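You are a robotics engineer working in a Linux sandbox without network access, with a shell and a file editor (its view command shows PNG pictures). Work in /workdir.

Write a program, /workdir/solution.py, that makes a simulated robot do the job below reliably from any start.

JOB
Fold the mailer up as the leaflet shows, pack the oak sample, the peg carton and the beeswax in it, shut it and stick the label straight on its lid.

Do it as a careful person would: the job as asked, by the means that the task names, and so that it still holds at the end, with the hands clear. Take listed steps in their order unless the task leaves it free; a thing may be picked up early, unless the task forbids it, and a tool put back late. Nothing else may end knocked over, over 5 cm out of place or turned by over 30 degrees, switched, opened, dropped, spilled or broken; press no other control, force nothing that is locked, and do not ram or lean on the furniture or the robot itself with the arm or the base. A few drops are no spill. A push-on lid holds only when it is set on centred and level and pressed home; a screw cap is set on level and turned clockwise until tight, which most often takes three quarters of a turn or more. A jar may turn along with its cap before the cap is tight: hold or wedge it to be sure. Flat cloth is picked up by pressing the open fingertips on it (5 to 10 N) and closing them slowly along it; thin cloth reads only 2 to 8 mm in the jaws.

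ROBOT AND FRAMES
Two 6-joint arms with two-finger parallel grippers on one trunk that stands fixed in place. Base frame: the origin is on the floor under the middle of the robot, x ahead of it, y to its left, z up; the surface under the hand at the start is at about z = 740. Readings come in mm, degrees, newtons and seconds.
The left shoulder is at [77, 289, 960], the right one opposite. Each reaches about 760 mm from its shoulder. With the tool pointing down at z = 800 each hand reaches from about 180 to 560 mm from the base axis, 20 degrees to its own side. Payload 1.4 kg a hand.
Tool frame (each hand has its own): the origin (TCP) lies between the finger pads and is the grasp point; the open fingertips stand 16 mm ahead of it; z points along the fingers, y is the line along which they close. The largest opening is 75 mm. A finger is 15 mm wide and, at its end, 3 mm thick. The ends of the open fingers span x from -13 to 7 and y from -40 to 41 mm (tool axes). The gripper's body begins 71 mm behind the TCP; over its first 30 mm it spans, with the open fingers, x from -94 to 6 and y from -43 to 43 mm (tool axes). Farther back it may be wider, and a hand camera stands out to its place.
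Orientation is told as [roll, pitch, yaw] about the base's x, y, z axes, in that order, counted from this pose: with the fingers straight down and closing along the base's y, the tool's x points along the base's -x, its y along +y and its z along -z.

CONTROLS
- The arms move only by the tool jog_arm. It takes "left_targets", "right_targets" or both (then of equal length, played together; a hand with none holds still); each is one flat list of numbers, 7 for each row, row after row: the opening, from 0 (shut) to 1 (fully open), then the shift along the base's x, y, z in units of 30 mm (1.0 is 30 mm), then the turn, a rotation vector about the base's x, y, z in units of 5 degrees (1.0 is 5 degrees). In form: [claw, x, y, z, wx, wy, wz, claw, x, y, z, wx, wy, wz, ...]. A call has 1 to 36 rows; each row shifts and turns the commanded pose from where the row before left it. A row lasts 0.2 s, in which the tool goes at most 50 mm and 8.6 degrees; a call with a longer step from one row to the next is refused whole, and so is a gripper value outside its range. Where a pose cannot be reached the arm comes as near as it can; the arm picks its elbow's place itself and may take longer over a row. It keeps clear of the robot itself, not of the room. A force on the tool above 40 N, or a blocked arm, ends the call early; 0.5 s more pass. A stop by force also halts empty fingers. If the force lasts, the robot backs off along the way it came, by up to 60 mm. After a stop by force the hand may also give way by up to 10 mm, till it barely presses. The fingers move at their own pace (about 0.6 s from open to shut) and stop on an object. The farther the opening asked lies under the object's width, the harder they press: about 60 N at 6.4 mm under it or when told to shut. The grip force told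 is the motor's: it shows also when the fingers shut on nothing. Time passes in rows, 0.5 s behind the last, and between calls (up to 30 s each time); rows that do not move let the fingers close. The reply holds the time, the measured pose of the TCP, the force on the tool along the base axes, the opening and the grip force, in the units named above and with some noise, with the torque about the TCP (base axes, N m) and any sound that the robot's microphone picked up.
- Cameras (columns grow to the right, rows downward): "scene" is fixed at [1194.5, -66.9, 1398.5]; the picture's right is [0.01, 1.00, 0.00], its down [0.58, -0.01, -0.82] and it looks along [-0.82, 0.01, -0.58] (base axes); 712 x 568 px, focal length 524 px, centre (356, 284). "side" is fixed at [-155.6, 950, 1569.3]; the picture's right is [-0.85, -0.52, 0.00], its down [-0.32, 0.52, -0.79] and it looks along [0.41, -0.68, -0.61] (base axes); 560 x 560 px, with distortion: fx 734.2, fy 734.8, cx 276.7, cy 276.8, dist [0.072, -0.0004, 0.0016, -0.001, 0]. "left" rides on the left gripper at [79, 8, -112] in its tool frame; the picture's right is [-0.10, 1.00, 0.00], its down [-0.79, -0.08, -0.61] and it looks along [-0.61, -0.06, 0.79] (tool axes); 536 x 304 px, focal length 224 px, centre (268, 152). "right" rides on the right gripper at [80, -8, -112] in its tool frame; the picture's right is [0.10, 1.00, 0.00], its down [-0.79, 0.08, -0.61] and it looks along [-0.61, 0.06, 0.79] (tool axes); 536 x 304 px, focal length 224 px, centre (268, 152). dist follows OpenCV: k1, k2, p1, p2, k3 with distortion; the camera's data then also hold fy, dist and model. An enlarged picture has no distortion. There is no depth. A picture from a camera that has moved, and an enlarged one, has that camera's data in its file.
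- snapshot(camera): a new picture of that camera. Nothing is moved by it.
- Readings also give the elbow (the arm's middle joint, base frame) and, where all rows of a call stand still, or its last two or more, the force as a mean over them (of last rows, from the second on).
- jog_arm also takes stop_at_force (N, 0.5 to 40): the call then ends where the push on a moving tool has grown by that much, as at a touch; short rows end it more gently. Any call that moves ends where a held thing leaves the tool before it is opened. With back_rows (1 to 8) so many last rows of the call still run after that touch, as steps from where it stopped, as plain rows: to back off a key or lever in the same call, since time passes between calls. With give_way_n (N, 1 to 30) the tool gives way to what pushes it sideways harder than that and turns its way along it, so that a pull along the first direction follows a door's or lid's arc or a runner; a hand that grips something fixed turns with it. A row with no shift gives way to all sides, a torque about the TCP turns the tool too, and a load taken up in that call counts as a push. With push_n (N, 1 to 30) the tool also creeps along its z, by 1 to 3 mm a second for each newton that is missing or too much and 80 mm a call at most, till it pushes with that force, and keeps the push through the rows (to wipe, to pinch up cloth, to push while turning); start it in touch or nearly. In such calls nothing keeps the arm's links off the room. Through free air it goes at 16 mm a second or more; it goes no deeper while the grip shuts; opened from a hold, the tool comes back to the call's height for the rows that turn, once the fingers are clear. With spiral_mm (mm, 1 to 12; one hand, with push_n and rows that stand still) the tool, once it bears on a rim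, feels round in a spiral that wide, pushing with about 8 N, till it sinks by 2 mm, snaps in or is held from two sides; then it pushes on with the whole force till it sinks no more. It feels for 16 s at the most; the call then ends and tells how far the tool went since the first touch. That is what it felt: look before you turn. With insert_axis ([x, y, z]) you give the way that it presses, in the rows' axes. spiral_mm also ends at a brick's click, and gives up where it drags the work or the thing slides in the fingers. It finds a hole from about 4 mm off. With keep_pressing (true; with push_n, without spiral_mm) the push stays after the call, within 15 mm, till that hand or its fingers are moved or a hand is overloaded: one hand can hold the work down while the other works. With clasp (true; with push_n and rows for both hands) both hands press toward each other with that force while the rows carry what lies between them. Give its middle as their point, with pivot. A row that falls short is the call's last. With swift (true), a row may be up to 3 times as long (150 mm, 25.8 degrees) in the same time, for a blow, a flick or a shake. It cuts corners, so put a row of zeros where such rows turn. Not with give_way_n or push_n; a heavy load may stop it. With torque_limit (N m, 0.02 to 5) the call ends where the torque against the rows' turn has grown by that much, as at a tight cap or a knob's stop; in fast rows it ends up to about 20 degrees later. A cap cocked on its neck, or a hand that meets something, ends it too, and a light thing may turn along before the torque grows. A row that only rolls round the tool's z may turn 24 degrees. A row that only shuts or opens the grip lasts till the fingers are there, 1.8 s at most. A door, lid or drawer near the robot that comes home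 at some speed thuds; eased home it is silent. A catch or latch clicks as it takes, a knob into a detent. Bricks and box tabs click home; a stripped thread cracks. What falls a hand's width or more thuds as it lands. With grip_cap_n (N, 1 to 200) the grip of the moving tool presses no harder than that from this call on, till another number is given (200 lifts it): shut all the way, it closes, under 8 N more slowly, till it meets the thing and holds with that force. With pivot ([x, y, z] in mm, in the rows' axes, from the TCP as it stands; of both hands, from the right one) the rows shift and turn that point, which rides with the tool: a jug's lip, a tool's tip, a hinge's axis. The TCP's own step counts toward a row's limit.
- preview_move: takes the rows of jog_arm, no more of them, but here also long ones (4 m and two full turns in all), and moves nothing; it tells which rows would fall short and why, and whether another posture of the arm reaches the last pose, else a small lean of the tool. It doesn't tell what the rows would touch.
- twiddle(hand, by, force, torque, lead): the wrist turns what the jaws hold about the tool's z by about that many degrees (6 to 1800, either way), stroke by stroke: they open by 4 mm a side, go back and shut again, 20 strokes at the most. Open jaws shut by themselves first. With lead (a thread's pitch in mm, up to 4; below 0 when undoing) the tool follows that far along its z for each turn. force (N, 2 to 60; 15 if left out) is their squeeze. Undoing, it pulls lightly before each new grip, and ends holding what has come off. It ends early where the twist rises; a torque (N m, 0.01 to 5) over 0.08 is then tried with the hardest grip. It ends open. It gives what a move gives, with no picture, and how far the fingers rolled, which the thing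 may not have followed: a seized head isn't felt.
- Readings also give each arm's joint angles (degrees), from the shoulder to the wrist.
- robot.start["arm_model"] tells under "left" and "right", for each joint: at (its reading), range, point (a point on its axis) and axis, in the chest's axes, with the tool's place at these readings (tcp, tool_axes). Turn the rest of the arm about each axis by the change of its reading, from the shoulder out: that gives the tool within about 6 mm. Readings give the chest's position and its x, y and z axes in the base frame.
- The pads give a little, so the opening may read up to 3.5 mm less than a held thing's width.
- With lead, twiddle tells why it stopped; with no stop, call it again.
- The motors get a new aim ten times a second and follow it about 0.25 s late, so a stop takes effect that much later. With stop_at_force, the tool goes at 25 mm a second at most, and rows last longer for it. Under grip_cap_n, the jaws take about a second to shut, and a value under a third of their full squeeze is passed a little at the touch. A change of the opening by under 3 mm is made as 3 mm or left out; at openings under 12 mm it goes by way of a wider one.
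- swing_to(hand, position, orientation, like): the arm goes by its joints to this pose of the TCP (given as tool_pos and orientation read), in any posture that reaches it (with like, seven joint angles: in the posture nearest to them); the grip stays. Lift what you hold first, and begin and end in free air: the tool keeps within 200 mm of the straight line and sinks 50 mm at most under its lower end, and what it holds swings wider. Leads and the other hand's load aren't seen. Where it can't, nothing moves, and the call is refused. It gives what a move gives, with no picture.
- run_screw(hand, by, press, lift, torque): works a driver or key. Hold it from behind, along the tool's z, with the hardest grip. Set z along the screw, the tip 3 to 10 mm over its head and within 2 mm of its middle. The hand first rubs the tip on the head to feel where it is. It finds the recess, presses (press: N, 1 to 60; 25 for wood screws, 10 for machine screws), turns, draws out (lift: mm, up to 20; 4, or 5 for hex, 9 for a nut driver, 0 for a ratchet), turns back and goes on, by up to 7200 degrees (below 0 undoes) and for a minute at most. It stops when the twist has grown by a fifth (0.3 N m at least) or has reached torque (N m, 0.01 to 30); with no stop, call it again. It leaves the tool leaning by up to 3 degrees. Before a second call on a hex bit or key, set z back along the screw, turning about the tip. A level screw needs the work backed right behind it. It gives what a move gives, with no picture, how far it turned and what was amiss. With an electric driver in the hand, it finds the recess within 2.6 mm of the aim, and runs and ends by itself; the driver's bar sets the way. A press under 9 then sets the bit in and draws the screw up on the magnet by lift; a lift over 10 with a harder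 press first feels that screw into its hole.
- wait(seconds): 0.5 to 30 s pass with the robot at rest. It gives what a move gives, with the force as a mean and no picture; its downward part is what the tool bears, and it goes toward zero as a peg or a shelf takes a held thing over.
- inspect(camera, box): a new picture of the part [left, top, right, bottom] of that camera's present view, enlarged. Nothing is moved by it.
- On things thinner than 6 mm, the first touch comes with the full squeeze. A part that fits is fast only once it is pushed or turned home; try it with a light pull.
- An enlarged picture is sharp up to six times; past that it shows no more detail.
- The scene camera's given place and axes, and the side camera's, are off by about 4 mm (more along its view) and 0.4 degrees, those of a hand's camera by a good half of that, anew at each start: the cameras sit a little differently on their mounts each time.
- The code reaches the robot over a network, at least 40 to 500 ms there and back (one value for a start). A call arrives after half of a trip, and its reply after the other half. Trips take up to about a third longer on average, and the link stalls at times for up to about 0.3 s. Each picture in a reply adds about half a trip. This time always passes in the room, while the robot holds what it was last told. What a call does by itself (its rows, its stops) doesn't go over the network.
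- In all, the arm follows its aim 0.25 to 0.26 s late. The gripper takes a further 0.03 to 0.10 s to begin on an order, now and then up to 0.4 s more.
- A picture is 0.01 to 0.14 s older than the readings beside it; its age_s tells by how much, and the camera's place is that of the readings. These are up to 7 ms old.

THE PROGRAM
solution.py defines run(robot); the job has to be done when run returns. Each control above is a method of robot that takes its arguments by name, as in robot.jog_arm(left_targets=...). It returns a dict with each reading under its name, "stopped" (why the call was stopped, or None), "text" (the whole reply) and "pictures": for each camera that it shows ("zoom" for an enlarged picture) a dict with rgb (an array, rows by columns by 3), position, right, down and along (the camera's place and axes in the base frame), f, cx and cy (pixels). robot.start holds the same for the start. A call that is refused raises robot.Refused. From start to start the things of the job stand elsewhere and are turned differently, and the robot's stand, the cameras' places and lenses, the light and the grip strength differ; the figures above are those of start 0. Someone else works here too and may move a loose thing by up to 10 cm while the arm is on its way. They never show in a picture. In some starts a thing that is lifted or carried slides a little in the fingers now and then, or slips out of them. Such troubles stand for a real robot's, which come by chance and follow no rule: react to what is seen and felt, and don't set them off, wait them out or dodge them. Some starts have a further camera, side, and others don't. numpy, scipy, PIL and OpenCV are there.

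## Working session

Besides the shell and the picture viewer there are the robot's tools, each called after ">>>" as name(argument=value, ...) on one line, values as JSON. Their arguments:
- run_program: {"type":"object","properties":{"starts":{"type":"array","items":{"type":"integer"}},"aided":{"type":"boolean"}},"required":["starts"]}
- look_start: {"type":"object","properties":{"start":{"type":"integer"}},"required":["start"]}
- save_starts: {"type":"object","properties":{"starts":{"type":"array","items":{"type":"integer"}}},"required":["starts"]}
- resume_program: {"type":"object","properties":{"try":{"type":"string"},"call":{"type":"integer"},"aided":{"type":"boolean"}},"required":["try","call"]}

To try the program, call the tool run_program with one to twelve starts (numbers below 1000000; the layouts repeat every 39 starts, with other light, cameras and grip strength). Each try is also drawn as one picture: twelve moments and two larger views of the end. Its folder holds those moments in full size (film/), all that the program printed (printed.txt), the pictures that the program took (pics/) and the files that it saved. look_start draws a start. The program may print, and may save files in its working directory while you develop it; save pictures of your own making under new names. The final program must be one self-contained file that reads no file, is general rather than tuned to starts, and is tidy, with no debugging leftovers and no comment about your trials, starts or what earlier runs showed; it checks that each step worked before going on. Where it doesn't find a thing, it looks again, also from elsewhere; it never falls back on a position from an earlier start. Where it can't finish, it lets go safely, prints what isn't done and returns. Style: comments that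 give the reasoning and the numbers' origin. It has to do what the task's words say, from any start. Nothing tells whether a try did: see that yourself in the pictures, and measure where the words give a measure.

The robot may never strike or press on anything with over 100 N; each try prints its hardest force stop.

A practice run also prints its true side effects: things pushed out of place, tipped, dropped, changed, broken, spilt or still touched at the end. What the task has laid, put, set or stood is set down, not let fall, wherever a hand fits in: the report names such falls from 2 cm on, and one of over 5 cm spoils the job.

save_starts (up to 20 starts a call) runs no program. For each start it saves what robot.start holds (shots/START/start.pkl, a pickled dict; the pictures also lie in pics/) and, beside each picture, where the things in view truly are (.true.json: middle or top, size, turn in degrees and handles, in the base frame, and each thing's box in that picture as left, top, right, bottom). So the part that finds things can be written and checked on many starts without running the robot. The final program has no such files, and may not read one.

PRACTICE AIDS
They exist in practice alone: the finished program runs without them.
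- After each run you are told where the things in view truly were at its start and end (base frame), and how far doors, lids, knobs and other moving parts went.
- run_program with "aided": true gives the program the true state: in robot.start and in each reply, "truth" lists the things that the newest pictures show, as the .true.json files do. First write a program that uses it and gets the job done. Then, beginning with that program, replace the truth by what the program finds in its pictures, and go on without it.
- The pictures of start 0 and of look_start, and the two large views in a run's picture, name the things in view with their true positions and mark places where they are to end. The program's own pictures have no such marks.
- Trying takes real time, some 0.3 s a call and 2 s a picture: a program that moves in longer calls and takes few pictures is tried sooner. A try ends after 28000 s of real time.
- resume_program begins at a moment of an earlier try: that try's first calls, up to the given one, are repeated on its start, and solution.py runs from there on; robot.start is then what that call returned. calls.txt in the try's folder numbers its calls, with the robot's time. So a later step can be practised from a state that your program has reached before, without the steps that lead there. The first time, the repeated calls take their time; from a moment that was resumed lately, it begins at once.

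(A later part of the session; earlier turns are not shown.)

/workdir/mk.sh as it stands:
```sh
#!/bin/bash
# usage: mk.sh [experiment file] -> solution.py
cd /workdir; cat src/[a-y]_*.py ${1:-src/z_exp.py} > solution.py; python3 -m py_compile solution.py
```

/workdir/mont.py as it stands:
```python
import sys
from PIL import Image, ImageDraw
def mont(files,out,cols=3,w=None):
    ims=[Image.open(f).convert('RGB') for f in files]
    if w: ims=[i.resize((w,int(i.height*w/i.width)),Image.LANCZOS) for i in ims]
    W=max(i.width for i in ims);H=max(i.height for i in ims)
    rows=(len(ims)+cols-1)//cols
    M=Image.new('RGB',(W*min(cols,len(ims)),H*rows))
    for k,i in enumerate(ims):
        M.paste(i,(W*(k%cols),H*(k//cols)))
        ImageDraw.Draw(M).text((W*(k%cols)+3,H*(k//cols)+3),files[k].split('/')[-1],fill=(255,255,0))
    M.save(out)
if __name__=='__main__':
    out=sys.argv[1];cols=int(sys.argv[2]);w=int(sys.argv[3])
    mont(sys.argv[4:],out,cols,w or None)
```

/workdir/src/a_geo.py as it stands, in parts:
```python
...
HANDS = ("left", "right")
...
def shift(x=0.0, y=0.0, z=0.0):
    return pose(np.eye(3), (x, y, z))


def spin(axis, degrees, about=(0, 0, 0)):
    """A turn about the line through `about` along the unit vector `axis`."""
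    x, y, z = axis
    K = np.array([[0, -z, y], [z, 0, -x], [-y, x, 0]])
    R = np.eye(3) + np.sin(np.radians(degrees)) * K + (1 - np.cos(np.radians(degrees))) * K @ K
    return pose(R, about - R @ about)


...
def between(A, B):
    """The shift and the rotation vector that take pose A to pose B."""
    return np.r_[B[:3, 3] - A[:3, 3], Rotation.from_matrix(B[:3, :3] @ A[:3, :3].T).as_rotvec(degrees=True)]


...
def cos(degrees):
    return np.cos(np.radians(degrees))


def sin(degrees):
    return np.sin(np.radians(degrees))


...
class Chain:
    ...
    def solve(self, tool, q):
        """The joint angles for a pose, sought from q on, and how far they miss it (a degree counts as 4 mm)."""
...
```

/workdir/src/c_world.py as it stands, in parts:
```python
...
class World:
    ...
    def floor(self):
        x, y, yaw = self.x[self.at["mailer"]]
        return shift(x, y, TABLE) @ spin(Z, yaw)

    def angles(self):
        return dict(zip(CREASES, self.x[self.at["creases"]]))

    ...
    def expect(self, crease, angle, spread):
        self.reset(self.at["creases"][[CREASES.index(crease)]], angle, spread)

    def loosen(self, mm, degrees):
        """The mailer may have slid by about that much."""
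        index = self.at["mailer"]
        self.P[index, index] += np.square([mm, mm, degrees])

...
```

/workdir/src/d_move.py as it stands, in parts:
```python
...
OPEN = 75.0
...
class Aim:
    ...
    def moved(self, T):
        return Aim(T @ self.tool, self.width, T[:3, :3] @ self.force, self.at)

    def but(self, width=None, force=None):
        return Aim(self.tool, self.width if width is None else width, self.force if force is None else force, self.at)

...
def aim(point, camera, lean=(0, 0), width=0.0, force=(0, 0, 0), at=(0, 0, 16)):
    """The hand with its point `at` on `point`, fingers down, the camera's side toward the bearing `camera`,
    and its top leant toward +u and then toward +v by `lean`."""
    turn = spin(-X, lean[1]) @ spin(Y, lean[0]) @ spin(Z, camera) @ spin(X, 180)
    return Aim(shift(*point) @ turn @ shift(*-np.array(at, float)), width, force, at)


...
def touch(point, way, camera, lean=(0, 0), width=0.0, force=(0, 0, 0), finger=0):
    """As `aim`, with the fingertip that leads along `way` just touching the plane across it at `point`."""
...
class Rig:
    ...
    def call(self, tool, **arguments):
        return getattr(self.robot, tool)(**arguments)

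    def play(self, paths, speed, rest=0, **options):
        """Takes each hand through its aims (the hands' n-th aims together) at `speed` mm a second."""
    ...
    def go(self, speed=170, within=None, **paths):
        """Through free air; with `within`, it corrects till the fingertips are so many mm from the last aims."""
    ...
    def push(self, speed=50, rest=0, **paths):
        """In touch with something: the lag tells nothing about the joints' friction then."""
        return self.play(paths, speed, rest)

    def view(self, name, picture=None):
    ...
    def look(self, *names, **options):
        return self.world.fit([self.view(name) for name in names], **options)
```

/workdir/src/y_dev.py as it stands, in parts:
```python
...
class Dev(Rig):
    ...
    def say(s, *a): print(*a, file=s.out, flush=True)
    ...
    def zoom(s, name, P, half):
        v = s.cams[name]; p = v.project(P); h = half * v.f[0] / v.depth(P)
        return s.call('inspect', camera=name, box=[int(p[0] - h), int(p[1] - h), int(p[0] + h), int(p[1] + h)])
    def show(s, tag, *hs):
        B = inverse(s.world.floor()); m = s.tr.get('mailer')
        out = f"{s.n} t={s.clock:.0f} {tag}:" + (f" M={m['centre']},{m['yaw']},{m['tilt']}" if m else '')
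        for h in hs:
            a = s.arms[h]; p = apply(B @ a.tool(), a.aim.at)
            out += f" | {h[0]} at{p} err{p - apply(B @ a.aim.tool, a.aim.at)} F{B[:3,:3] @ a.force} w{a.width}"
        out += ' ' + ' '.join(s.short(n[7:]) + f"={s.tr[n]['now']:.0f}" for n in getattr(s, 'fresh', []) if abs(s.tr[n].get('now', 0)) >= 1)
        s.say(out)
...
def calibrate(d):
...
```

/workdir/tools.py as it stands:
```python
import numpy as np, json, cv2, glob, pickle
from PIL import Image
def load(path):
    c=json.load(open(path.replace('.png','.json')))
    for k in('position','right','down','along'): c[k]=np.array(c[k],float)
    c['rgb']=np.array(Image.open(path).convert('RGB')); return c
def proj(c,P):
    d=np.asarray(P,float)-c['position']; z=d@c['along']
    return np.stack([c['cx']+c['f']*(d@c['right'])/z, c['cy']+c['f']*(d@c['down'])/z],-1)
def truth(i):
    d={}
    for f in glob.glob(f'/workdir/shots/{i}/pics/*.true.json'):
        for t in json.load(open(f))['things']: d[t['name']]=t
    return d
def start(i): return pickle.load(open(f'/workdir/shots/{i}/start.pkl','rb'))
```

>>> run_program(starts=[25,64], aided=true)

```text
start 25: the program ran to its end; ended at 86 s after 48 calls; force stops 0; side effects: care box is still touched; picture: runs/014_start25/film.png
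truly, at the start (base frame, mm): mailer middle [405.0, -4.0, 741.0], turned -104.0 degrees; oak sample middle [526.0, 335.0, 748.0], turned -73.0 degrees; mailer inside top [409.0, -5.0, 743.0], turned -104.0 degrees; peg carton middle [276.0, 287.0, 748.0], turned -89.0 degrees; beeswax middle [357.0, 331.0, 748.0], turned -154.0 degrees; label middle [263.0, -355.0, 815.0], turned -83.0 degrees; label feeder middle [296.0, -351.0, 777.0], turned -83.0 degrees; mailer left front ear middle [344.0, 131.0, 741.0], turned to -0.0 degrees (shut 90.0, open 0.0); mailer left inner wall middle [455.0, 193.0, 741.0], turned to 0.0 degrees (shut 90.0, open 0.0); mailer left wall top middle [446.0, 157.0, 741.0], turned to 0.0 degrees (shut 90.0, open 0.0); mailer left outer wall middle [436.0, 120.0, 741.0], turned to -0.0 degrees (shut 90.0, open 0.0); mailer right inner wall middle [355.0, -201.0, 741.0], turned to 0.0 degrees (shut 90.0, open 0.0); mailer right wall top middle [364.0, -165.0, 741.0], turned to 0.0 degrees (shut 90.0, open 0.0); mailer front wall middle [314.0, 19.0, 741.0], turned to 0.0 degrees (shut 90.0, open 0.0); mailer left back ear middle [523.0, 86.0, 741.0], turned to 0.0 degrees (shut 90.0, open 0.0); mailer right outer wall middle [373.0, -128.0, 741.0], turned to -0.0 degrees (shut 90.0, open 0.0)
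truly, at the end (base frame, mm): mailer middle [405.0, -4.0, 741.0], turned -104.0 degrees; oak sample middle [526.0, 335.0, 748.0], turned -73.0 degrees; mailer inside top [409.0, -5.0, 743.0], turned -104.0 degrees; peg carton middle [276.0, 287.0, 748.0], turned -89.0 degrees; beeswax middle [357.0, 331.0, 748.0], turned -154.0 degrees; label middle [263.0, -355.0, 815.0], turned -83.0 degrees; mailer right front ear middle [288.0, -95.0, 745.0], turned to 0.0 degrees (shut 90.0, open 0.0); mailer left outer wall middle [435.0, 120.0, 742.0], turned to 0.0 degrees (shut 90.0, open 0.0); mailer left back ear middle [522.0, 87.0, 742.0], turned to 0.0 degrees (shut 90.0, open 0.0); mailer front wall middle [314.0, 18.0, 745.0], turned to 5.3 degrees (shut 90.0, open 0.0); mailer back wall middle [496.0, -27.0, 741.0], turned to 0.0 degrees (shut 90.0, open 0.0); mailer left wall top middle [444.0, 157.0, 742.0], turned to -0.0 degrees (shut 90.0, open 0.0); mailer left front ear middle [343.0, 131.0, 745.0], turned to 0.0 degrees (shut 90.0, open 0.0); mailer right outer wall middle [374.0, -129.0, 742.0], turned to -0.0 degrees (shut 90.0, open 0.0); mailer left inner wall middle [453.0, 193.0, 742.0], turned to -0.0 degrees (shut 90.0, open 0.0); mailer right wall top middle [365.0, -165.0, 742.0], turned to 0.0 degrees (shut 90.0, open 0.0)
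truly, parts that move: mailer left front ear turns from 90 (shut) to 0 (open) degrees: -0 at the start, -0 to -0 on the way, 0 at the end; mailer left inner wall turns from 90 (shut) to 0 (open) degrees: 0 at the start, 0 to 0 on the way, -0 at the end; mailer left wall top turns from 90 (shut) to 0 (open) degrees: 0 at the start, 0 to 0 on the way, -0 at the end; mailer left outer wall turns from 90 (shut) to 0 (open) degrees: -0 at the start, -0 to -0 on the way, 0 at the end; mailer right inner wall turns from 90 (shut) to 0 (open) degrees: 0 at the start, 0 to 0 on the way, -0 at the end; mailer right wall top turns from 90 (shut) to 0 (open) degrees: 0 at the start, 0 to 0 on the way, 0 at the end; mailer front wall turns from 90 (shut) to 0 (open) degrees: 0 at the start, 0 to 5.3 on the way, 5.3 at the end; mailer left back ear turns from 90 (shut) to 0 (open) degrees: 0 at the start, 0 to 0 on the way, 0 at the end

start 64: the program ran to its end; ended at 72 s after 46 calls; force stops 0; side effects: care box is still touched; picture: runs/014_start64/film.png
truly, at the start (base frame, mm): mailer middle [405.0, -4.0, 741.0], turned -104.0 degrees; oak sample middle [526.0, 335.0, 748.0], turned -73.0 degrees; mailer inside top [409.0, -5.0, 743.0], turned -104.0 degrees; peg carton middle [276.0, 287.0, 748.0], turned -89.0 degrees; beeswax middle [357.0, 331.0, 748.0], turned -154.0 degrees; label middle [263.0, -355.0, 815.0], turned -83.0 degrees; label feeder middle [296.0, -351.0, 777.0], turned -83.0 degrees; mailer left front ear middle [344.0, 131.0, 741.0], turned to -0.0 degrees (shut 90.0, open 0.0); mailer left inner wall middle [455.0, 193.0, 741.0], turned to 0.0 degrees (shut 90.0, open 0.0); mailer left wall top middle [446.0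, 157.0, 741.0], turned to 0.0 degrees (shut 90.0, open 0.0); mailer left outer wall middle [436.0, 120.0, 741.0], turned to -0.0 degrees (shut 90.0, open 0.0); mailer right inner wall middle [355.0, -201.0, 741.0], turned to 0.0 degrees (shut 90.0, open 0.0); mailer front wall middle [314.0, 19.0, 741.0], turned to 0.0 degrees (shut 90.0, open 0.0); mailer right wall top middle [364.0, -165.0, 741.0], turned to 0.0 degrees (shut 90.0, open 0.0); mailer left back ear middle [523.0, 86.0, 741.0], turned to 0.0 degrees (shut 90.0, open 0.0); mailer right outer wall middle [373.0, -128.0, 741.0], turned to -0.0 degrees (shut 90.0, open 0.0)
truly, at the end (base frame, mm): mailer middle [404.0, -4.0, 741.0], turned -104.0 degrees; oak sample middle [526.0, 335.0, 748.0], turned -73.0 degrees; mailer inside top [408.0, -5.0, 743.0], turned -104.0 degrees; peg carton middle [276.0, 287.0, 748.0], turned -89.0 degrees; beeswax middle [357.0, 331.0, 748.0], turned -154.0 degrees; label middle [263.0, -355.0, 815.0], turned -83.0 degrees; mailer right front ear middle [286.0, -94.0, 742.0], turned to 0.0 degrees (shut 90.0, open 0.0); mailer left outer wall middle [436.0, 120.0, 742.0], turned to 0.0 degrees (shut 90.0, open 0.0); mailer left back ear middle [522.0, 86.0, 741.0], turned to 0.0 degrees (shut 90.0, open 0.0); mailer front wall middle [314.0, 19.0, 742.0], turned to 0.3 degrees (shut 90.0, open 0.0); mailer back wall middle [495.0, -27.0, 741.0], turned to 0.0 degrees (shut 90.0, open 0.0); mailer left wall top middle [445.0, 157.0, 742.0], turned to -0.0 degrees (shut 90.0, open 0.0); mailer left front ear middle [344.0, 132.0, 742.0], turned to 0.0 degrees (shut 90.0, open 0.0); mailer right outer wall middle [373.0, -128.0, 742.0], turned to 0.0 degrees (shut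 90.0, open 0.0); mailer left inner wall middle [454.0, 193.0, 742.0], turned to -0.0 degrees (shut 90.0, open 0.0); mailer right wall top middle [363.0, -165.0, 742.0], turned to -0.0 degrees (shut 90.0, open 0.0)
truly, parts that move: mailer left front ear turns from 90 (shut) to 0 (open) degrees: -0 at the start, -0 to -0 on the way, 0 at the end; mailer left inner wall turns from 90 (shut) to 0 (open) degrees: 0 at the start, 0 to 0 on the way, -0 at the end; mailer left wall top turns from 90 (shut) to 0 (open) degrees: 0 at the start, 0 to 0 on the way, -0 at the end; mailer left outer wall turns from 90 (shut) to 0 (open) degrees: -0 at the start, -0 to -0 on the way, 0 at the end; mailer right inner wall turns from 90 (shut) to 0 (open) degrees: 0 at the start, 0 to 0 on the way, -0 at the end; mailer front wall turns from 90 (shut) to 0 (open) degrees: 0 at the start, 0 to 0.7 on the way, 0.3 at the end; mailer right wall top turns from 90 (shut) to 0 (open) degrees: 0 at the start, 0 to 0 on the way, -0 at the end; mailer left back ear turns from 90 (shut) to 0 (open) degrees: 0 at the start, 0 to 0 on the way, 0 at the end
```

```bash
cd /workdir; for k in 25 64; do sed -n 9,26p runs/014_start$k/log.txt | cut -c1-260; echo; done; ls runs/014_start25/pics | grep png; python3 mont.py tmp/a.png 2 700 runs/014_start25/pics/0[12]*_zoom.png runs/014_start25/pics/02[0-4]_right.png
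```

```text
   look 18 ('left', 'right') 317/354 mailer [ 404.9   -3.8 -104. ] d [-0.1  0.2  0. ] 
23 t=27 down: M=[405.0, -4.0, 742.0],-104.0,0 | r at[ 39.5 -57.1   2. ] err[-0.5 -1.6 -1. ] F[-2.8  0.5 15.4] w75.1 
24 t=29 closed: M=[404.0, -4.0, 742.0],-104.0,0 | r at[ 39.3 -58.2   2. ] err[-0.7 -2.7 -1. ] F[ 0.3 -3.1 12.8] w70.0 
25 t=32 tilted: M=[404.0, -4.0, 742.0],-104.0,0 | r at[ 38.6 -56.4   2.9] err[-1.4 -0.9 -0.1] F[-0.9  0.1 11.2] w68.3 fw=3
28 t=35 released: M=[404.0, -4.0, 742.0],-104.0,0 | r at[ 37.9 -54.1  60.9] err[-2.1  1.4  0.9] F[-5.1  3.5 -1.5] w75.1 fw=3
   look 30 ('right', 'left') 386/433 mailer [ 404.    -3.8 -104. ] d [-0.9 -0.1  0. ] fr=3
34 t=45 60: M=[405.0, -4.0, 741.0],-104.0,0 | l at[-58.3  25.5   1.7] err[-3.3 -4.5 -5.5] F[-1.2 -1.7 20.7] w0.0 | r at[ 62.8 -92.9  63.1] err[-2.2  0.3  2.3] F[-0.3 -0.3 -3.1] w0.0 fw=5
35 t=46 released: M=[405.0, -4.0, 741.0],-104.0,0 | l at[-58.3  25.5   1.7] err[-3.3 -4.5 -5.5] F[ 0.5 -1.5 21. ] w0.0 | r at[  65.6 -121.5   50.1] err[0.6 0.1 0.2] F[-3.4  1.1  0.8] w0.0 fw=5
36 t=48 to 90: M=[405.0, -4.0, 741.0],-104.0,0 | l at[-58.3  25.5   1.7] err[-3.3 -4.5 -5.5] F[ 0.4 -1.7 20.5] w0.0 | r at[ 60.6 -64.4  59.7] err[-4.4  0.9  2.2] F[ 3.2 -2.9  0.4] w0.0 fw=5
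37 t=50 released: M=[405.0, -4.0, 741.0],-104.0,0 | l at[-58.3  25.5   1.7] err[-3.3 -4.5 -5.5] F[ 1.1 -1.7 20.9] w0.0 | r at[  62.4 -107.6   40.2] err[-2.6  1.   2. ] F[-3.9  3.6 -1.7] w0.0 fw=5
38 t=53 to 110: M=[405.0, -4.0, 741.0],-104.0,0 | l at[-58.3  25.5   1.7] err[-3.3 -4.5 -5.5] F[-0.3 -2.4 20.5] w0.0 | r at[ 63.  -44.9  59. ] err[-2.   1.   2.7] F[ 6.1 -6.5  0.5] w0.0 fw=5
39 t=55 released: M=[405.0, -4.0, 741.0],-104.0,0 | l at[-58.4  25.6   1.7] err[-3.4 -4.4 -5.5] F[-0.1 -0.7 20.7] w0.0 | r at[  62.  -107.2   41.4] err[-3.   1.4  3.2] F[-2.2  1.6 -0.5] w0.0 fw=5
40 t=58 to 130: M=[405.0, -4.0, 741.0],-104.0,0 | l at[-58.5  25.6   1.7] err[-3.5 -4.4 -5.5] F[ 0.  -2.2 19.7] w0.0 | r at[ 63.6 -26.7  51.1] err[-1.4  1.   2.7] F[ 2.8 -3.7 -1.3] w0.0 fw=5
41 t=61 released: M=[405.0, -4.0, 741.0],-104.0,0 | l at[-58.5  25.6   1.7] err[-3.5 -4.4 -5.5] F[-0.8 -1.1 20.6] w0.0 | r at[  62.6 -107.5   40.5] err[-2.4  1.1  2.3] F[-0.3  1.4 -0.4] w0.0 fw=5
42 t=64 to 150: M=[405.0, -4.0, 741.0],-104.0,0 | l at[-58.5  25.6   1.7] err[-3.5 -4.4 -5.5] F[ 0.4 -0.3 19.2] w0.0 | r at[ 62.9 -12.5  36.6] err[-2.1  0.9  2.1] F[ 3.2 -4.2  1. ] w0.0 fw=5
44 t=68 released: M=[405.0, -4.0, 741.0],-104.0,0 | l at[-58.6  25.7   1.7] err[-3.6 -4.3 -5.5] F[ 0.4 -0.8 20.7] w0.0 | r at[  63.5 -108.3   39.4] err[-1.5  0.4  1.2] F[-5.   3.1 -1.9] w0.0 fw=5
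45 t=71 to 165: M=[405.0, -4.0, 741.0],-104.0,0 | l at[-58.6  25.7   1.7] err[-3.6 -4.3 -5.5] F[-0.5 -1.8 20.7] w0.0 | r at[63.3 -4.2 23.1] err[-1.7  2.   2. ] F[ 5.3 -6.2  1.8] w0.0 fw=5
47 t=75 released: M=[405.0, -4.0, 741.0],-104.0,0 | l at[-58.6  25.7   1.7] err[-3.6 -4.3 -5.5] F[-0.  -0.2 21.1] w0.0 | r at[  64.4 -107.6   38. ] err[-0.6  1.  -0.2] F[-0.8  0.1  2.8] w0.0 fw=5

   look 18 ('left', 'right') 327/356 mailer [ 405.1   -3.7 -104. ] d [0.1 0.3 0. ] 
21 t=20 down: M=[405.0, -4.0, 742.0],-104.0,0 | r at[ 40.2 -57.8   2.3] err[ 0.2 -2.3 -0.7] F[ 4.5 -2.  13.8] w75.0 
22 t=21 closed: M=[404.0, -4.0, 742.0],-104.0,0 | r at[ 39.9 -58.7   2.4] err[-0.1 -3.2 -0.6] F[ 4.2 -2.8 13.6] w69.9 
23 t=24 tilted: M=[404.0, -4.0, 742.0],-104.0,0 | r at[ 39.3 -57.    2.7] err[-0.7 -1.5 -0.3] F[ 5.8 -5.8 12.7] w68.5 
26 t=26 released: M=[404.0, -4.0, 742.0],-104.0,0 | r at[ 38.6 -55.8  59.9] err[-1.4 -0.3 -0.1] F[ 0.5  1.2 -0.6] w75.0 
   look 28 ('right', 'left') 387/430 mailer [ 404.3   -3.8 -104. ] d [-0.8 -0.1 -0. ] 
32 t=34 60: M=[404.0, -4.0, 741.0],-104.0,0 | l at[-58.3  25.9   0.9] err[-3.3 -4.1 -6.3] F[ 0.1 -0.9 21.5] w0.0 | r at[ 64.4 -93.3  62.5] err[-0.6 -0.   1.7] F[-0.4 -1.2 -2.7] w0.0 
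33 t=36 released: M=[404.0, -4.0, 741.0],-104.0,0 | l at[-58.3  25.9   0.9] err[-3.3 -4.1 -6.3] F[-0.8 -1.  21.3] w0.0 | r at[  64.1 -121.2   51.6] err[-0.9  0.4  1.7] F[-6.   2.3 -1.5] w0.0 
34 t=37 to 90: M=[404.0, -4.0, 741.0],-104.0,0 | l at[-58.3  25.9   0.9] err[-3.3 -4.1 -6.3] F[-1.1 -1.3 21.5] w0.0 | r at[ 65.6 -64.5  57.6] err[0.6 0.8 0.1] F[ 4.7 -3.2  1.5] w0.0 
35 t=39 released: M=[404.0, -4.0, 741.0],-104.0,0 | l at[-58.4  26.    0.9] err[-3.4 -4.  -6.3] F[ 0.3 -1.5 20.7] w0.0 | r at[  62.8 -107.2   39.7] err[-2.2  1.4  1.5] F[-5.2  1.9 -1.7] w0.0 
36 t=41 to 110: M=[404.0, -4.0, 741.0],-104.0,0 | l at[-58.4  26.    0.9] err[-3.4 -4.  -6.3] F[-0.  -1.6 21.2] w0.0 | r at[ 66.6 -46.4  55.1] err[ 1.6 -0.5 -1.2] F[ 5.4 -4.1  1.2] w0.0 
37 t=44 released: M=[404.0, -4.0, 741.0],-104.0,0 | l at[-58.4  26.    0.9] err[-3.4 -4.  -6.3] F[-0.4 -0.6 20.3] w0.0 | r at[  61.3 -107.7   40.3] err[-3.7  0.9  2.1] F[-6.   3.1 -1.5] w0.0 
38 t=46 to 130: M=[404.0, -4.0, 741.0],-104.0,0 | l at[-58.5  26.    0.9] err[-3.5 -4.  -6.3] F[ 0.5 -1.6 20.1] w0.0 | r at[ 65.  -28.2  47.3] err[ 0.  -0.4 -1.2] F[ 4.6 -4.8  1.2] w0.0 
39 t=49 released: M=[404.0, -4.0, 741.0],-104.0,0 | l at[-58.5  26.    0.9] err[-3.5 -4.  -6.3] F[ 1.1 -0.2 21.4] w0.0 | r at[  64.7 -108.7   37.4] err[-0.3 -0.  -0.8] F[-1.5  1.8 -0.8] w0.0 
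40 t=52 to 150: M=[404.0, -4.0, 741.0],-104.0,0 | l at[-58.6  26.    0.9] err[-3.6 -4.  -6.3] F[-0.7 -1.4 20.9] w0.0 | r at[ 65.9 -14.2  33.1] err[ 0.9 -0.8 -1.4] F[ 2.5 -3.7  1.2] w0.0 
42 t=55 released: M=[404.0, -4.0, 741.0],-104.0,0 | l at[-58.6  26.    0.9] err[-3.6 -4.  -6.3] F[-0.4 -1.4 21.2] w0.0 | r at[  64.4 -108.3   38. ] err[-0.6  0.3 -0.2] F[-2.9  2.2 -4.3] w0.0 
43 t=58 to 165: M=[404.0, -4.0, 741.0],-104.0,0 | l at[-58.7  26.    0.9] err[-3.7 -4.  -6.3] F[-0.3 -2.  21.2] w0.0 | r at[65.8 -7.  21.2] err[ 0.8 -0.8  0.1] F[ 3.2 -3.1  0.9] w0.0 
45 t=62 released: M=[404.0, -4.0, 741.0],-104.0,0 | l at[-58.7  26.1   0.9] err[-3.7 -3.9 -6.3] F[ 0.7 -2.1 21.5] w0.0 | r at[  64.5 -109.1   37.8] err[-0.5 -0.5 -0.4] F[ 4.8 -0.1  2. ] w0.0 

000_left.png
000_right.png
000_scene.png
000_side.png
002_left.png
003_right.png
006_left.png
007_right.png
009_left.png
010_right.png
013_left.png
014_right.png
020_left.png
021_right.png
031_zoom.png
032_right.png
034_right.png
035_left.png
053_zoom.png
057_zoom.pngTraceback (most recent call last):
  File "/workdir/mont.py", line 15, in <module>
    mont(sys.argv[4:],out,cols,w or None)
    ~~~~^^^^^^^^^^^^^^^^^^^^^^^^^^^^^^^^^
  File "/workdir/mont.py", line 4, in mont
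    ims=[Image.open(f).convert('RGB') for f in files]
         ~~~~~~~~~~^^^
    fp = builtins.open(filename, "rb")
FileNotFoundError: [Errno 2] No such file or directory: 'runs/014_start25/pics/0[12]*_zoom.png'
```

View /workdir/tmp/a.png

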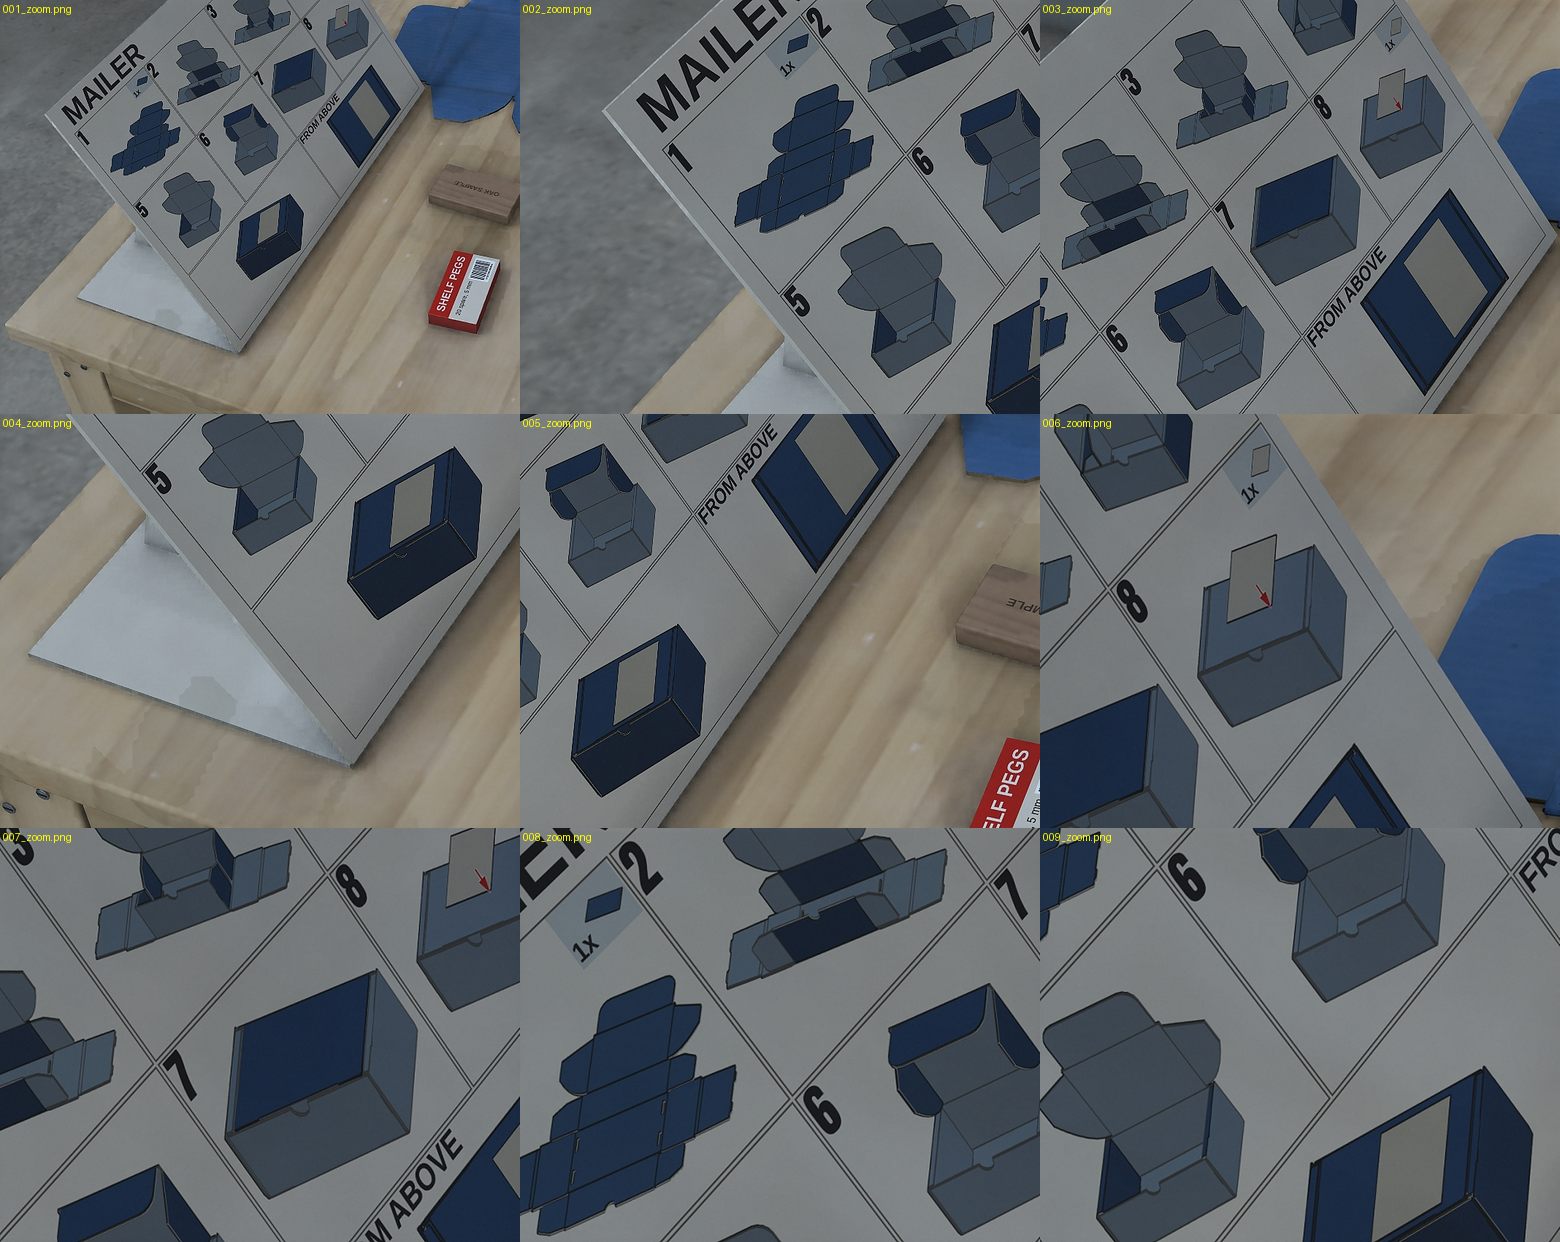

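```bash
cd /workdir; cat > src/z_exp.py <<'E'
def experiment(d):
    w = d.world; calibrate(d)
    V = int(os.environ.get('V') or int(os.getcwd().split('start')[-1]) // 39)
    def F(*aims): return [a.moved(w.floor()) for a in aims]
    def hold(h, p, cam, lean, f=20):
        a = touch((*p, 3), -Z, cam, lean)
        d.go(**{h: F(a.moved(shift(z=40)), a.moved(shift(z=6)))}); d.push(**{h: F(a, a.but(force=-f * Z))})
    def unhold(h):
        a = d.arms[h].aim; d.push(**{h: [a.but(force=0 * Z)]}); d.go(**{h: [a.but(force=0 * Z).moved(shift(z=40))]})
    def far(z, t, width, f): return aim((40, -55.5, z), 0, (0, t), width, -f * Z, at=(0, -35, 16.3))
    def pad(v, z, f, width=30, lean=10): return aim((30, v, z), 0, (0, -lean), width, f, at=(0, width / 2, 16.3))
    def arc(a, f): return pad(-59 - 67.5 * cos(a), .8 + 67.5 * sin(a), (0, f * cos(a) + 2 * sin(a), 2 * cos(a) - f * sin(a)))
    if V == 1:
        d.go(right=F(far(40, 2.3, 75, 0), far(8, 2.3, 75, 0)), left=F(aim((-170, 0, 110), 180, (-20, 0), OPEN)), within=1); w.loosen(1, .5); d.look('left', 'right')
        t0 = -1.5
        d.go(right=F(far(6, t0, 75, 0).moved(shift(y=2))), within=1)
        d.push(right=F(far(3, t0, 75, 0).moved(shift(y=2)), far(3, t0, 75, 14)), speed=40); d.show('down', 'right')
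        d.play(dict(right=F(far(3, t0, 0, 14))), 50, rest=2, grip_cap_n=6); d.show('closed', 'right')
        d.push(right=F(far(3, 12, 0, 14), far(3, 26, 0, 14)), speed=100); d.show('tilted', 'right')
        d.zoom('scene', w.floor()[:3, 3], 150); d.view('right')
        d.play(dict(right=F(far(3, 20, 75, 5), far(3, 20, 75, 0), far(60, 10, 75, 0))), 60, grip_cap_n=200); d.show('released', 'right')
        w.expect('front', 14, 8); w.loosen(2, 1); d.look('right', 'left')
    z0 = max(.8, 68 * sin(w.angles()['front']) - 8)
    d.go(right=F(pad(-135, 40, 0 * Z)))
    hold('left', (-15, 35), 180, (-25, 5))
    d.go(right=F(pad(-131, z0 + 5, 0 * Z))); w.loosen(2, 1); d.look('left', 'right')
    d.push(right=F(pad(-130, z0, (0, 0, -1)), pad(-126.5, z0, (0, 5, -.5))), speed=30); d.show('edge', *HANDS)
    d.push(right=F(*[arc(a, f) for a, f in ((3, 5), (15, 5), (30, 4), (45, 3), (60, 1)) if a > w.angles()['front']]), speed=80); d.show('60', *HANDS)
    d.push(right=F(pad(-135, 50, 0 * Z))); d.show('released', *HANDS)
    w.expect('front', 35, 10); w.loosen(2, 1); d.look('right', 'left')
    unhold('left')
    def behind(a, r=56, gap=0):
        n = np.array([0, sin(a), cos(a)])
        return touch(np.array([65, -59 - r * cos(a), 1.5 + r * sin(a)]) - (1.5 + gap) * n, n, 0, (15, -12 + max(a - 90, 0) * .3))
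    def under(a, f=0, gap=0): return aim((65, -59 - (68.5 + gap) * cos(a), 1.5 + 68.5 * sin(a)), 0, (15, -12), 0, f * np.array([0, cos(a), -sin(a)]), at=(0, -4, 7))
    a0 = max(w.angles()['front'], 12)
    d.go(right=F(under(a0, 0, 10)))
    hold('left', (-55, 30), 180, (-30, 5))
    d.push(right=F(under(a0, 3), under(45, 2), under(60))); d.show('60', *HANDS)
    for top in (90, 110, 130, 150, 165):
        d.push(right=F(*[behind(a) for a in range(top % 20 + 60, top + 1, 20)]), speed=70); d.show(f'to {top}', *HANDS)
        if top > 140: d.zoom('scene', w.floor()[:3, 3], 200)
        d.push(right=F(*[behind(a) for a in range(top, 49, -20)], behind(50, 50, 8)), speed=70); d.show(f'released', *HANDS)
    d.call('wait', seconds=10); d.show('waited')
E
./mk.sh; V=0 python3 fake.py 25;  V=1 python3 fake.py 25
```

```text
start 25 cpu 1.5 42 t=65 waited: M=[405.0, -4.0
start 25 cpu 1.7 54 t=75 waited: M=[405.0, -4.0
```

>>> run_program(starts=[25,64], aided=true)

```text
start 25: the program ran to its end; ended at 20 s after 15 calls; force stops 0; side effects: care box is still touched; picture: runs/015_start25/film.png
truly, at the start (base frame, mm): mailer middle [405.0, -4.0, 741.0], turned -104.0 degrees; oak sample middle [526.0, 335.0, 748.0], turned -73.0 degrees; mailer inside top [409.0, -5.0, 743.0], turned -104.0 degrees; peg carton middle [276.0, 287.0, 748.0], turned -89.0 degrees; beeswax middle [357.0, 331.0, 748.0], turned -154.0 degrees; label middle [263.0, -355.0, 815.0], turned -83.0 degrees; label feeder middle [296.0, -351.0, 777.0], turned -83.0 degrees; mailer left front ear middle [344.0, 131.0, 741.0], turned to -0.0 degrees (shut 90.0, open 0.0); mailer left inner wall middle [455.0, 193.0, 741.0], turned to 0.0 degrees (shut 90.0,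 open 0.0); mailer left wall top middle [446.0, 157.0, 741.0], turned to 0.0 degrees (shut 90.0, open 0.0); mailer left outer wall middle [436.0, 120.0, 741.0], turned to -0.0 degrees (shut 90.0, open 0.0); mailer right inner wall middle [355.0, -201.0, 741.0], turned to 0.0 degrees (shut 90.0, open 0.0); mailer right wall top middle [364.0, -165.0, 741.0], turned to 0.0 degrees (shut 90.0, open 0.0); mailer front wall middle [314.0, 19.0, 741.0], turned to 0.0 degrees (shut 90.0, open 0.0); mailer left back ear middle [523.0, 86.0, 741.0], turned to 0.0 degrees (shut 90.0, open 0.0); mailer right outer wall middle [373.0, -128.0, 741.0], turned to -0.0 degrees (shut 90.0, open 0.0)
truly, at the end (base frame, mm): mailer middle [405.0, -4.0, 741.0], turned -104.0 degrees; oak sample middle [526.0, 335.0, 748.0], turned -73.0 degrees; mailer inside top [409.0, -5.0, 743.0], turned -104.0 degrees; peg carton middle [276.0, 287.0, 748.0], turned -89.0 degrees; beeswax middle [357.0, 331.0, 748.0], turned -154.0 degrees; label middle [263.0, -355.0, 815.0], turned -83.0 degrees; mailer back wall middle [496.0, -27.0, 741.0], turned to 0.0 degrees (shut 90.0, open 0.0); mailer front wall middle [314.0, 19.0, 742.0], turned to -0.0 degrees (shut 90.0, open 0.0); mailer right front ear middle [287.0, -94.0, 742.0], turned to -0.0 degrees (shut 90.0, open 0.0); mailer left back ear middle [523.0, 86.0, 741.0], turned to 0.0 degrees (shut 90.0, open 0.0); mailer left outer wall middle [436.0, 120.0, 741.0], turned to 0.0 degrees (shut 90.0, open 0.0); mailer left wall top middle [446.0, 157.0, 741.0], turned to 0.0 degrees (shut 90.0, open 0.0); mailer right back ear middle [466.0, -139.0, 741.0], turned to 0.0 degrees (shut 90.0, open 0.0); mailer lid middle [585.0, -50.0, 741.0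], turned to 0.0 degrees (shut 90.0, open 0.0); mailer right outer wall middle [373.0, -128.0, 741.0], turned to 0.0 degrees (shut 90.0, open 0.0); mailer left front ear middle [344.0, 131.0, 741.0], turned to -0.0 degrees (shut 90.0, open 0.0)
truly, parts that move: mailer left front ear turns from 90 (shut) to 0 (open) degrees: -0 at the start, -0 to -0 on the way, -0 at the end; mailer left inner wall turns from 90 (shut) to 0 (open) degrees: 0 at the start, 0 to 0 on the way, 0 at the end; mailer left wall top turns from 90 (shut) to 0 (open) degrees: 0 at the start, 0 to 0 on the way, 0 at the end; mailer left outer wall turns from 90 (shut) to 0 (open) degrees: -0 at the start, -0 to -0 on the way, 0 at the end; mailer right inner wall turns from 90 (shut) to 0 (open) degrees: 0 at the start, 0 to 0 on the way, 0 at the end; mailer right wall top turns from 90 (shut) to 0 (open) degrees: 0 at the start, 0 to 0 on the way, 0 at the end; mailer front wall turns from 90 (shut) to 0 (open) degrees: 0 at the start, 0 to 0 on the way, -0 at the end; mailer left back ear turns from 90 (shut) to 0 (open) degrees: 0 at the start, 0 to 0 on the way, 0 at the end
Traceback (most recent call last):
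  File "solution.py", line 742, in run
    try: experiment(d)
         ~~~~~~~~~~^^^
  File "solution.py", line 777, in experiment
    hold('left', (-15, 35), 180, (-25, 5))
    ~~~~^^^^^^^^^^^^^^^^^^^^^^^^^^^^^^^^^^
  File "solution.py", line 759, in hold
    d.go(**{h: F(a.moved(shift(z=40)), a.moved(shift(z=6)))}); d.push(**{h: F(a, a.but(force=-f * Z))})
                                                               ~~~~~~^^^^^^^^^^^^^^^^^^^^^^^^^^^^^^^^^^
  File "solution.py", line 682, in push
    return self.play(paths, speed, rest)
           ~~~~~~~~~^^^^^^^^^^^^^^^^^^^^
  File "solution.py", line 664, in play
    raise Hindered(reply["stopped"] or "a pose was out of reach")
<run_path>.Hindered: a pose was out of reach

start 64: the program ran to its end; ended at 39 s after 33 calls; force stops 0; side effects: care box is still touched; picture: runs/015_start64/film.png
truly, at the start (base frame, mm): mailer middle [405.0, -4.0, 741.0], turned -104.0 degrees; oak sample middle [526.0, 335.0, 748.0], turned -73.0 degrees; mailer inside top [409.0, -5.0, 743.0], turned -104.0 degrees; peg carton middle [276.0, 287.0, 748.0], turned -89.0 degrees; beeswax middle [357.0, 331.0, 748.0], turned -154.0 degrees; label middle [263.0, -355.0, 815.0], turned -83.0 degrees; label feeder middle [296.0, -351.0, 777.0], turned -83.0 degrees; mailer left front ear middle [344.0, 131.0, 741.0], turned to -0.0 degrees (shut 90.0, open 0.0); mailer left inner wall middle [455.0, 193.0, 741.0], turned to 0.0 degrees (shut 90.0, open 0.0); mailer left wall top middle [446.0, 157.0, 741.0], turned to 0.0 degrees (shut 90.0, open 0.0); mailer left outer wall middle [436.0, 120.0, 741.0], turned to -0.0 degrees (shut 90.0, open 0.0); mailer right inner wall middle [355.0, -201.0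, 741.0], turned to 0.0 degrees (shut 90.0, open 0.0); mailer front wall middle [314.0, 19.0, 741.0], turned to 0.0 degrees (shut 90.0, open 0.0); mailer right wall top middle [364.0, -165.0, 741.0], turned to 0.0 degrees (shut 90.0, open 0.0); mailer left back ear middle [523.0, 86.0, 741.0], turned to 0.0 degrees (shut 90.0, open 0.0); mailer right outer wall middle [373.0, -128.0, 741.0], turned to -0.0 degrees (shut 90.0, open 0.0)
truly, at the end (base frame, mm): mailer middle [403.0, -3.0, 741.0], turned -104.0 degrees; oak sample middle [526.0, 335.0, 748.0], turned -73.0 degrees; mailer inside top [407.0, -4.0, 743.0], turned -104.0 degrees; peg carton middle [276.0, 287.0, 748.0], turned -89.0 degrees; beeswax middle [357.0, 331.0, 748.0], turned -154.0 degrees; label middle [263.0, -355.0, 815.0], turned -83.0 degrees; mailer back wall middle [493.0, -26.0, 742.0], turned to 0.0 degrees (shut 90.0, open 0.0); mailer front wall middle [313.0, 20.0, 744.0], turned to 4.4 degrees (shut 90.0, open 0.0); mailer right front ear middle [285.0, -93.0, 744.0], turned to 0.0 degrees (shut 90.0, open 0.0); mailer left outer wall middle [435.0, 121.0, 742.0], turned to 0.0 degrees (shut 90.0, open 0.0); mailer left back ear middle [521.0, 87.0, 742.0], turned to 0.0 degrees (shut 90.0, open 0.0); mailer left wall top middle [444.0, 158.0, 742.0], turned to -0.0 degrees (shut 90.0, open 0.0); mailer right back ear middle [463.0, -139.0, 742.0], turned to 0.0 degrees (shut 90.0, open 0.0); mailer right outer wall middle [371.0, -127.0, 742.0], turned to 0.0 degrees (shut 90.0, open 0.0); mailer lid middle [582.0, -49.0, 742.0], turned to -0.0 degrees (shut 90.0, open 0.0); mailer left front ear middle [343.0, 133.0, 744.0], turned to 0.0 degrees (shut 90.0, open 0.0)
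truly, parts that move: mailer left front ear turns from 90 (shut) to 0 (open) degrees: -0 at the start, -0 to -0 on the way, 0 at the end; mailer left inner wall turns from 90 (shut) to 0 (open) degrees: 0 at the start, 0 to 0 on the way, -0 at the end; mailer left wall top turns from 90 (shut) to 0 (open) degrees: 0 at the start, 0 to 0 on the way, -0 at the end; mailer left outer wall turns from 90 (shut) to 0 (open) degrees: -0 at the start, -0 to -0 on the way, 0 at the end; mailer right inner wall turns from 90 (shut) to 0 (open) degrees: 0 at the start, 0 to 0 on the way, -0 at the end; mailer front wall turns from 90 (shut) to 0 (open) degrees: 0 at the start, 0 to 4.4 on the way, 4.4 at the end; mailer right wall top turns from 90 (shut) to 0 (open) degrees: 0 at the start, 0 to 0 on the way, -0 at the end; mailer left back ear turns from 90 (shut) to 0 (open) degrees: 0 at the start, 0 to 0 on the way, 0 at the end
Traceback (most recent call last):
  File "solution.py", line 742, in run
    try: experiment(d)
         ~~~~~~~~~~^^^
  File "solution.py", line 777, in experiment
    hold('left', (-15, 35), 180, (-25, 5))
    ~~~~^^^^^^^^^^^^^^^^^^^^^^^^^^^^^^^^^^
  File "solution.py", line 759, in hold
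    d.go(**{h: F(a.moved(shift(z=40)), a.moved(shift(z=6)))}); d.push(**{h: F(a, a.but(force=-f * Z))})
                                                               ~~~~~~^^^^^^^^^^^^^^^^^^^^^^^^^^^^^^^^^^
  File "solution.py", line 682, in push
    return self.play(paths, speed, rest)
           ~~~~~~~~~^^^^^^^^^^^^^^^^^^^^
  File "solution.py", line 664, in play
    raise Hindered(reply["stopped"] or "a pose was out of reach")
<run_path>.Hindered: a pose was out of reach
```

```bash
cd /workdir; for k in 25 64; do tail -n +9 runs/015_start$k/log.txt | sed 's/| l at[^|]*//' | cut -c1-200; echo; done
```

```text
   15 ['left hand out of reach, approached as far as the arm can: row 4 (row 4: the arm would meet the other arm; short by 11.0 mm and 2.0 degrees)']

   look 18 ('left', 'right') 323/357 mailer [ 404.8   -4.2 -104. ] d [-0.1 -0.2 -0. ] 
23 t=22 down: M=[405.0, -4.0, 742.0],-104.0,0 | r at[ 40.8 -56.    2.2] err[ 0.8 -0.5 -0.8] F[-1.5  1.6 16.1] w75.0 
24 t=28 closed: M=[405.0, -4.0, 742.0],-104.0,0 | r at[ 40.8 -56.1   2.3] err[ 0.8 -0.6 -0.7] F[-1.   1.4 16.8] w73.6 
25 t=31 tilted: M=[404.0, -3.0, 742.0],-104.0,0 | r at[ 38.3 -49.2  -0.8] err[-1.7  6.3 -3.8] F[ 1.1  1.  14.1] w53.3 fw=4
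28 t=33 released: M=[403.0, -3.0, 742.0],-104.0,0 | r at[ 37.8 -55.3  59.7] err[-2.2  0.2 -0.3] F[-6.6  4.9 -1.2] w75.0 fw=4
   look 30 ('right', 'left') 378/428 mailer [ 402.6   -3.3 -104.2] d [-2.3  0.8 -0.2] fr=4
   33 ['left hand out of reach, approached as far as the arm can: row 4 (row 4: the arm would meet the other arm; short by 19.0 mm and 3.0 degrees)']
```

```bash
cd /workdir; cp src/z_exp.py old/exp_hinge.py; cat > tmp/prev.py <<'E'
def experiment(d):
    rng = np.random.default_rng(int(os.getcwd().split('start')[-1])); B = shift(390, 0, 740) @ spin(Z, -90); out = []; t0 = time.time()
    def row(A, C): s = between(A, C); return [float(x) for x in (0, *(s[:3] / 30), *(s[3:] / 5))]
    def ok(h, T):
        q, m = d.arms[h].chain.solve(T, d.arms[h].q); return m < .1 and np.abs(q[:, None] - d.arms[h].chain.limits).min() > 3 and q[2] > 14
    while len(out) < 500 and time.time() - t0 < 330:
        cl, cr = rng.choice([0, 0, 0, -45, -90, -90, -150], 2) + rng.normal(0, 8, 2)
        Tl = B @ aim((rng.uniform(-60, 10), rng.uniform(-50, 60), rng.uniform(0, 70)), -180 - cl, (-rng.uniform(-5, 40), rng.uniform(-20, 15))).tool
        lean = (rng.uniform(-5, 40), rng.uniform(-20, 15)); v, z = rng.uniform(-130, 120), rng.uniform(0, 90)
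        Ta, Tb = (B @ aim((u, v, z), cr, lean).tool for u in (260, -40))
        if not (ok('left', Tl) and ok('right', Ta) and ok('right', Tb)): continue
        wl, wr = rng.choice([0, 0, 1.], 2)
        L = [row(d.arms['left'].told, Tl), row(Tl, Tl), row(Tl, Tl)]; R = [row(d.arms['right'].told, Ta), row(Ta, Ta), row(Ta, Tb)]
        for r in L: r[0] = float(wl)
        for r in R: r[0] = float(wr)
        try: text = d.robot.preview_move(left_targets=sum(L, []), right_targets=sum(R, []))['text']
        except d.robot.Refused as e: text = 'REFUSED ' + str(e)
        out.append((Tl, Ta, Tb, wl, wr, text))
        if len(out) < 8: d.say(text)
    pickle.dump(out, open('prev.pkl', 'wb')); print(len(out))
E
./mk.sh tmp/prev.py
```

```text
(no output)
```

>>> run_program(starts=[25], aided=true)

```text
start 25: the program ran to its end; ended at 169 s after 500 calls; force stops 0; side effects: none; picture: runs/016_start25/film.png
truly, at the start (base frame, mm): mailer middle [405.0, -4.0, 741.0], turned -104.0 degrees; oak sample middle [526.0, 335.0, 748.0], turned -73.0 degrees; mailer inside top [409.0, -5.0, 743.0], turned -104.0 degrees; peg carton middle [276.0, 287.0, 748.0], turned -89.0 degrees; beeswax middle [357.0, 331.0, 748.0], turned -154.0 degrees; label middle [263.0, -355.0, 815.0], turned -83.0 degrees; label feeder middle [296.0, -351.0, 777.0], turned -83.0 degrees; mailer left front ear middle [344.0, 131.0, 741.0], turned to -0.0 degrees (shut 90.0, open 0.0); mailer left inner wall middle [455.0, 193.0, 741.0], turned to 0.0 degrees (shut 90.0, open 0.0); mailer left wall top middle [446.0, 157.0, 741.0], turned to 0.0 degrees (shut 90.0, open 0.0); mailer left outer wall middle [436.0, 120.0, 741.0], turned to -0.0 degrees (shut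 90.0, open 0.0); mailer right inner wall middle [355.0, -201.0, 741.0], turned to 0.0 degrees (shut 90.0, open 0.0); mailer right wall top middle [364.0, -165.0, 741.0], turned to 0.0 degrees (shut 90.0, open 0.0); mailer front wall middle [314.0, 19.0, 741.0], turned to 0.0 degrees (shut 90.0, open 0.0); mailer left back ear middle [523.0, 86.0, 741.0], turned to 0.0 degrees (shut 90.0, open 0.0); mailer right outer wall middle [373.0, -128.0, 741.0], turned to -0.0 degrees (shut 90.0, open 0.0)
truly, at the end (base frame, mm): mailer middle [405.0, -4.0, 741.0], turned -104.0 degrees; oak sample middle [526.0, 335.0, 748.0], turned -73.0 degrees; mailer inside top [409.0, -5.0, 743.0], turned -104.0 degrees; peg carton middle [276.0, 287.0, 748.0], turned -89.0 degrees; beeswax middle [357.0, 331.0, 748.0], turned -154.0 degrees; label middle [263.0, -355.0, 815.0], turned -83.0 degrees; label feeder middle [296.0, -351.0, 777.0], turned -83.0 degrees; mailer left front ear middle [344.0, 131.0, 741.0], turned to -0.0 degrees (shut 90.0, open 0.0); mailer left inner wall middle [455.0, 193.0, 741.0], turned to 0.0 degrees (shut 90.0, open 0.0); mailer left wall top middle [446.0, 157.0, 741.0], turned to 0.0 degrees (shut 90.0, open 0.0); mailer left outer wall middle [436.0, 120.0, 741.0], turned to -0.0 degrees (shut 90.0, open 0.0); mailer right inner wall middle [355.0, -201.0, 741.0], turned to 0.0 degrees (shut 90.0, open 0.0); mailer right wall top middle [364.0, -165.0, 741.0], turned to 0.0 degrees (shut 90.0, open 0.0); mailer front wall middle [314.0, 19.0, 741.0], turned to 0.0 degrees (shut 90.0, open 0.0); mailer left back ear middle [523.0, 86.0, 741.0], turned to 0.0 degrees (shut 90.0, open 0.0); mailer right outer wall middle [373.0, -128.0, 741.0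], turned to -0.0 degrees (shut 90.0, open 0.0)
truly, parts that move: mailer left front ear turns from 90 (shut) to 0 (open) degrees: -0 at the start, -0 to -0 on the way, -0 at the end; mailer left inner wall turns from 90 (shut) to 0 (open) degrees: 0 at the start, 0 to 0 on the way, 0 at the end; mailer left wall top turns from 90 (shut) to 0 (open) degrees: 0 at the start, 0 to 0 on the way, 0 at the end; mailer left outer wall turns from 90 (shut) to 0 (open) degrees: -0 at the start, -0 to -0 on the way, -0 at the end; mailer right inner wall turns from 90 (shut) to 0 (open) degrees: 0 at the start, 0 to 0 on the way, 0 at the end; mailer right wall top turns from 90 (shut) to 0 (open) degrees: 0 at the start, 0 to 0 on the way, 0 at the end; mailer front wall turns from 90 (shut) to 0 (open) degrees: 0 at the start, 0 to 0 on the way, 0 at the end; mailer left back ear turns from 90 (shut) to 0 (open) degrees: 0 at the start, 0 to 0 on the way, 0 at the end
500
```

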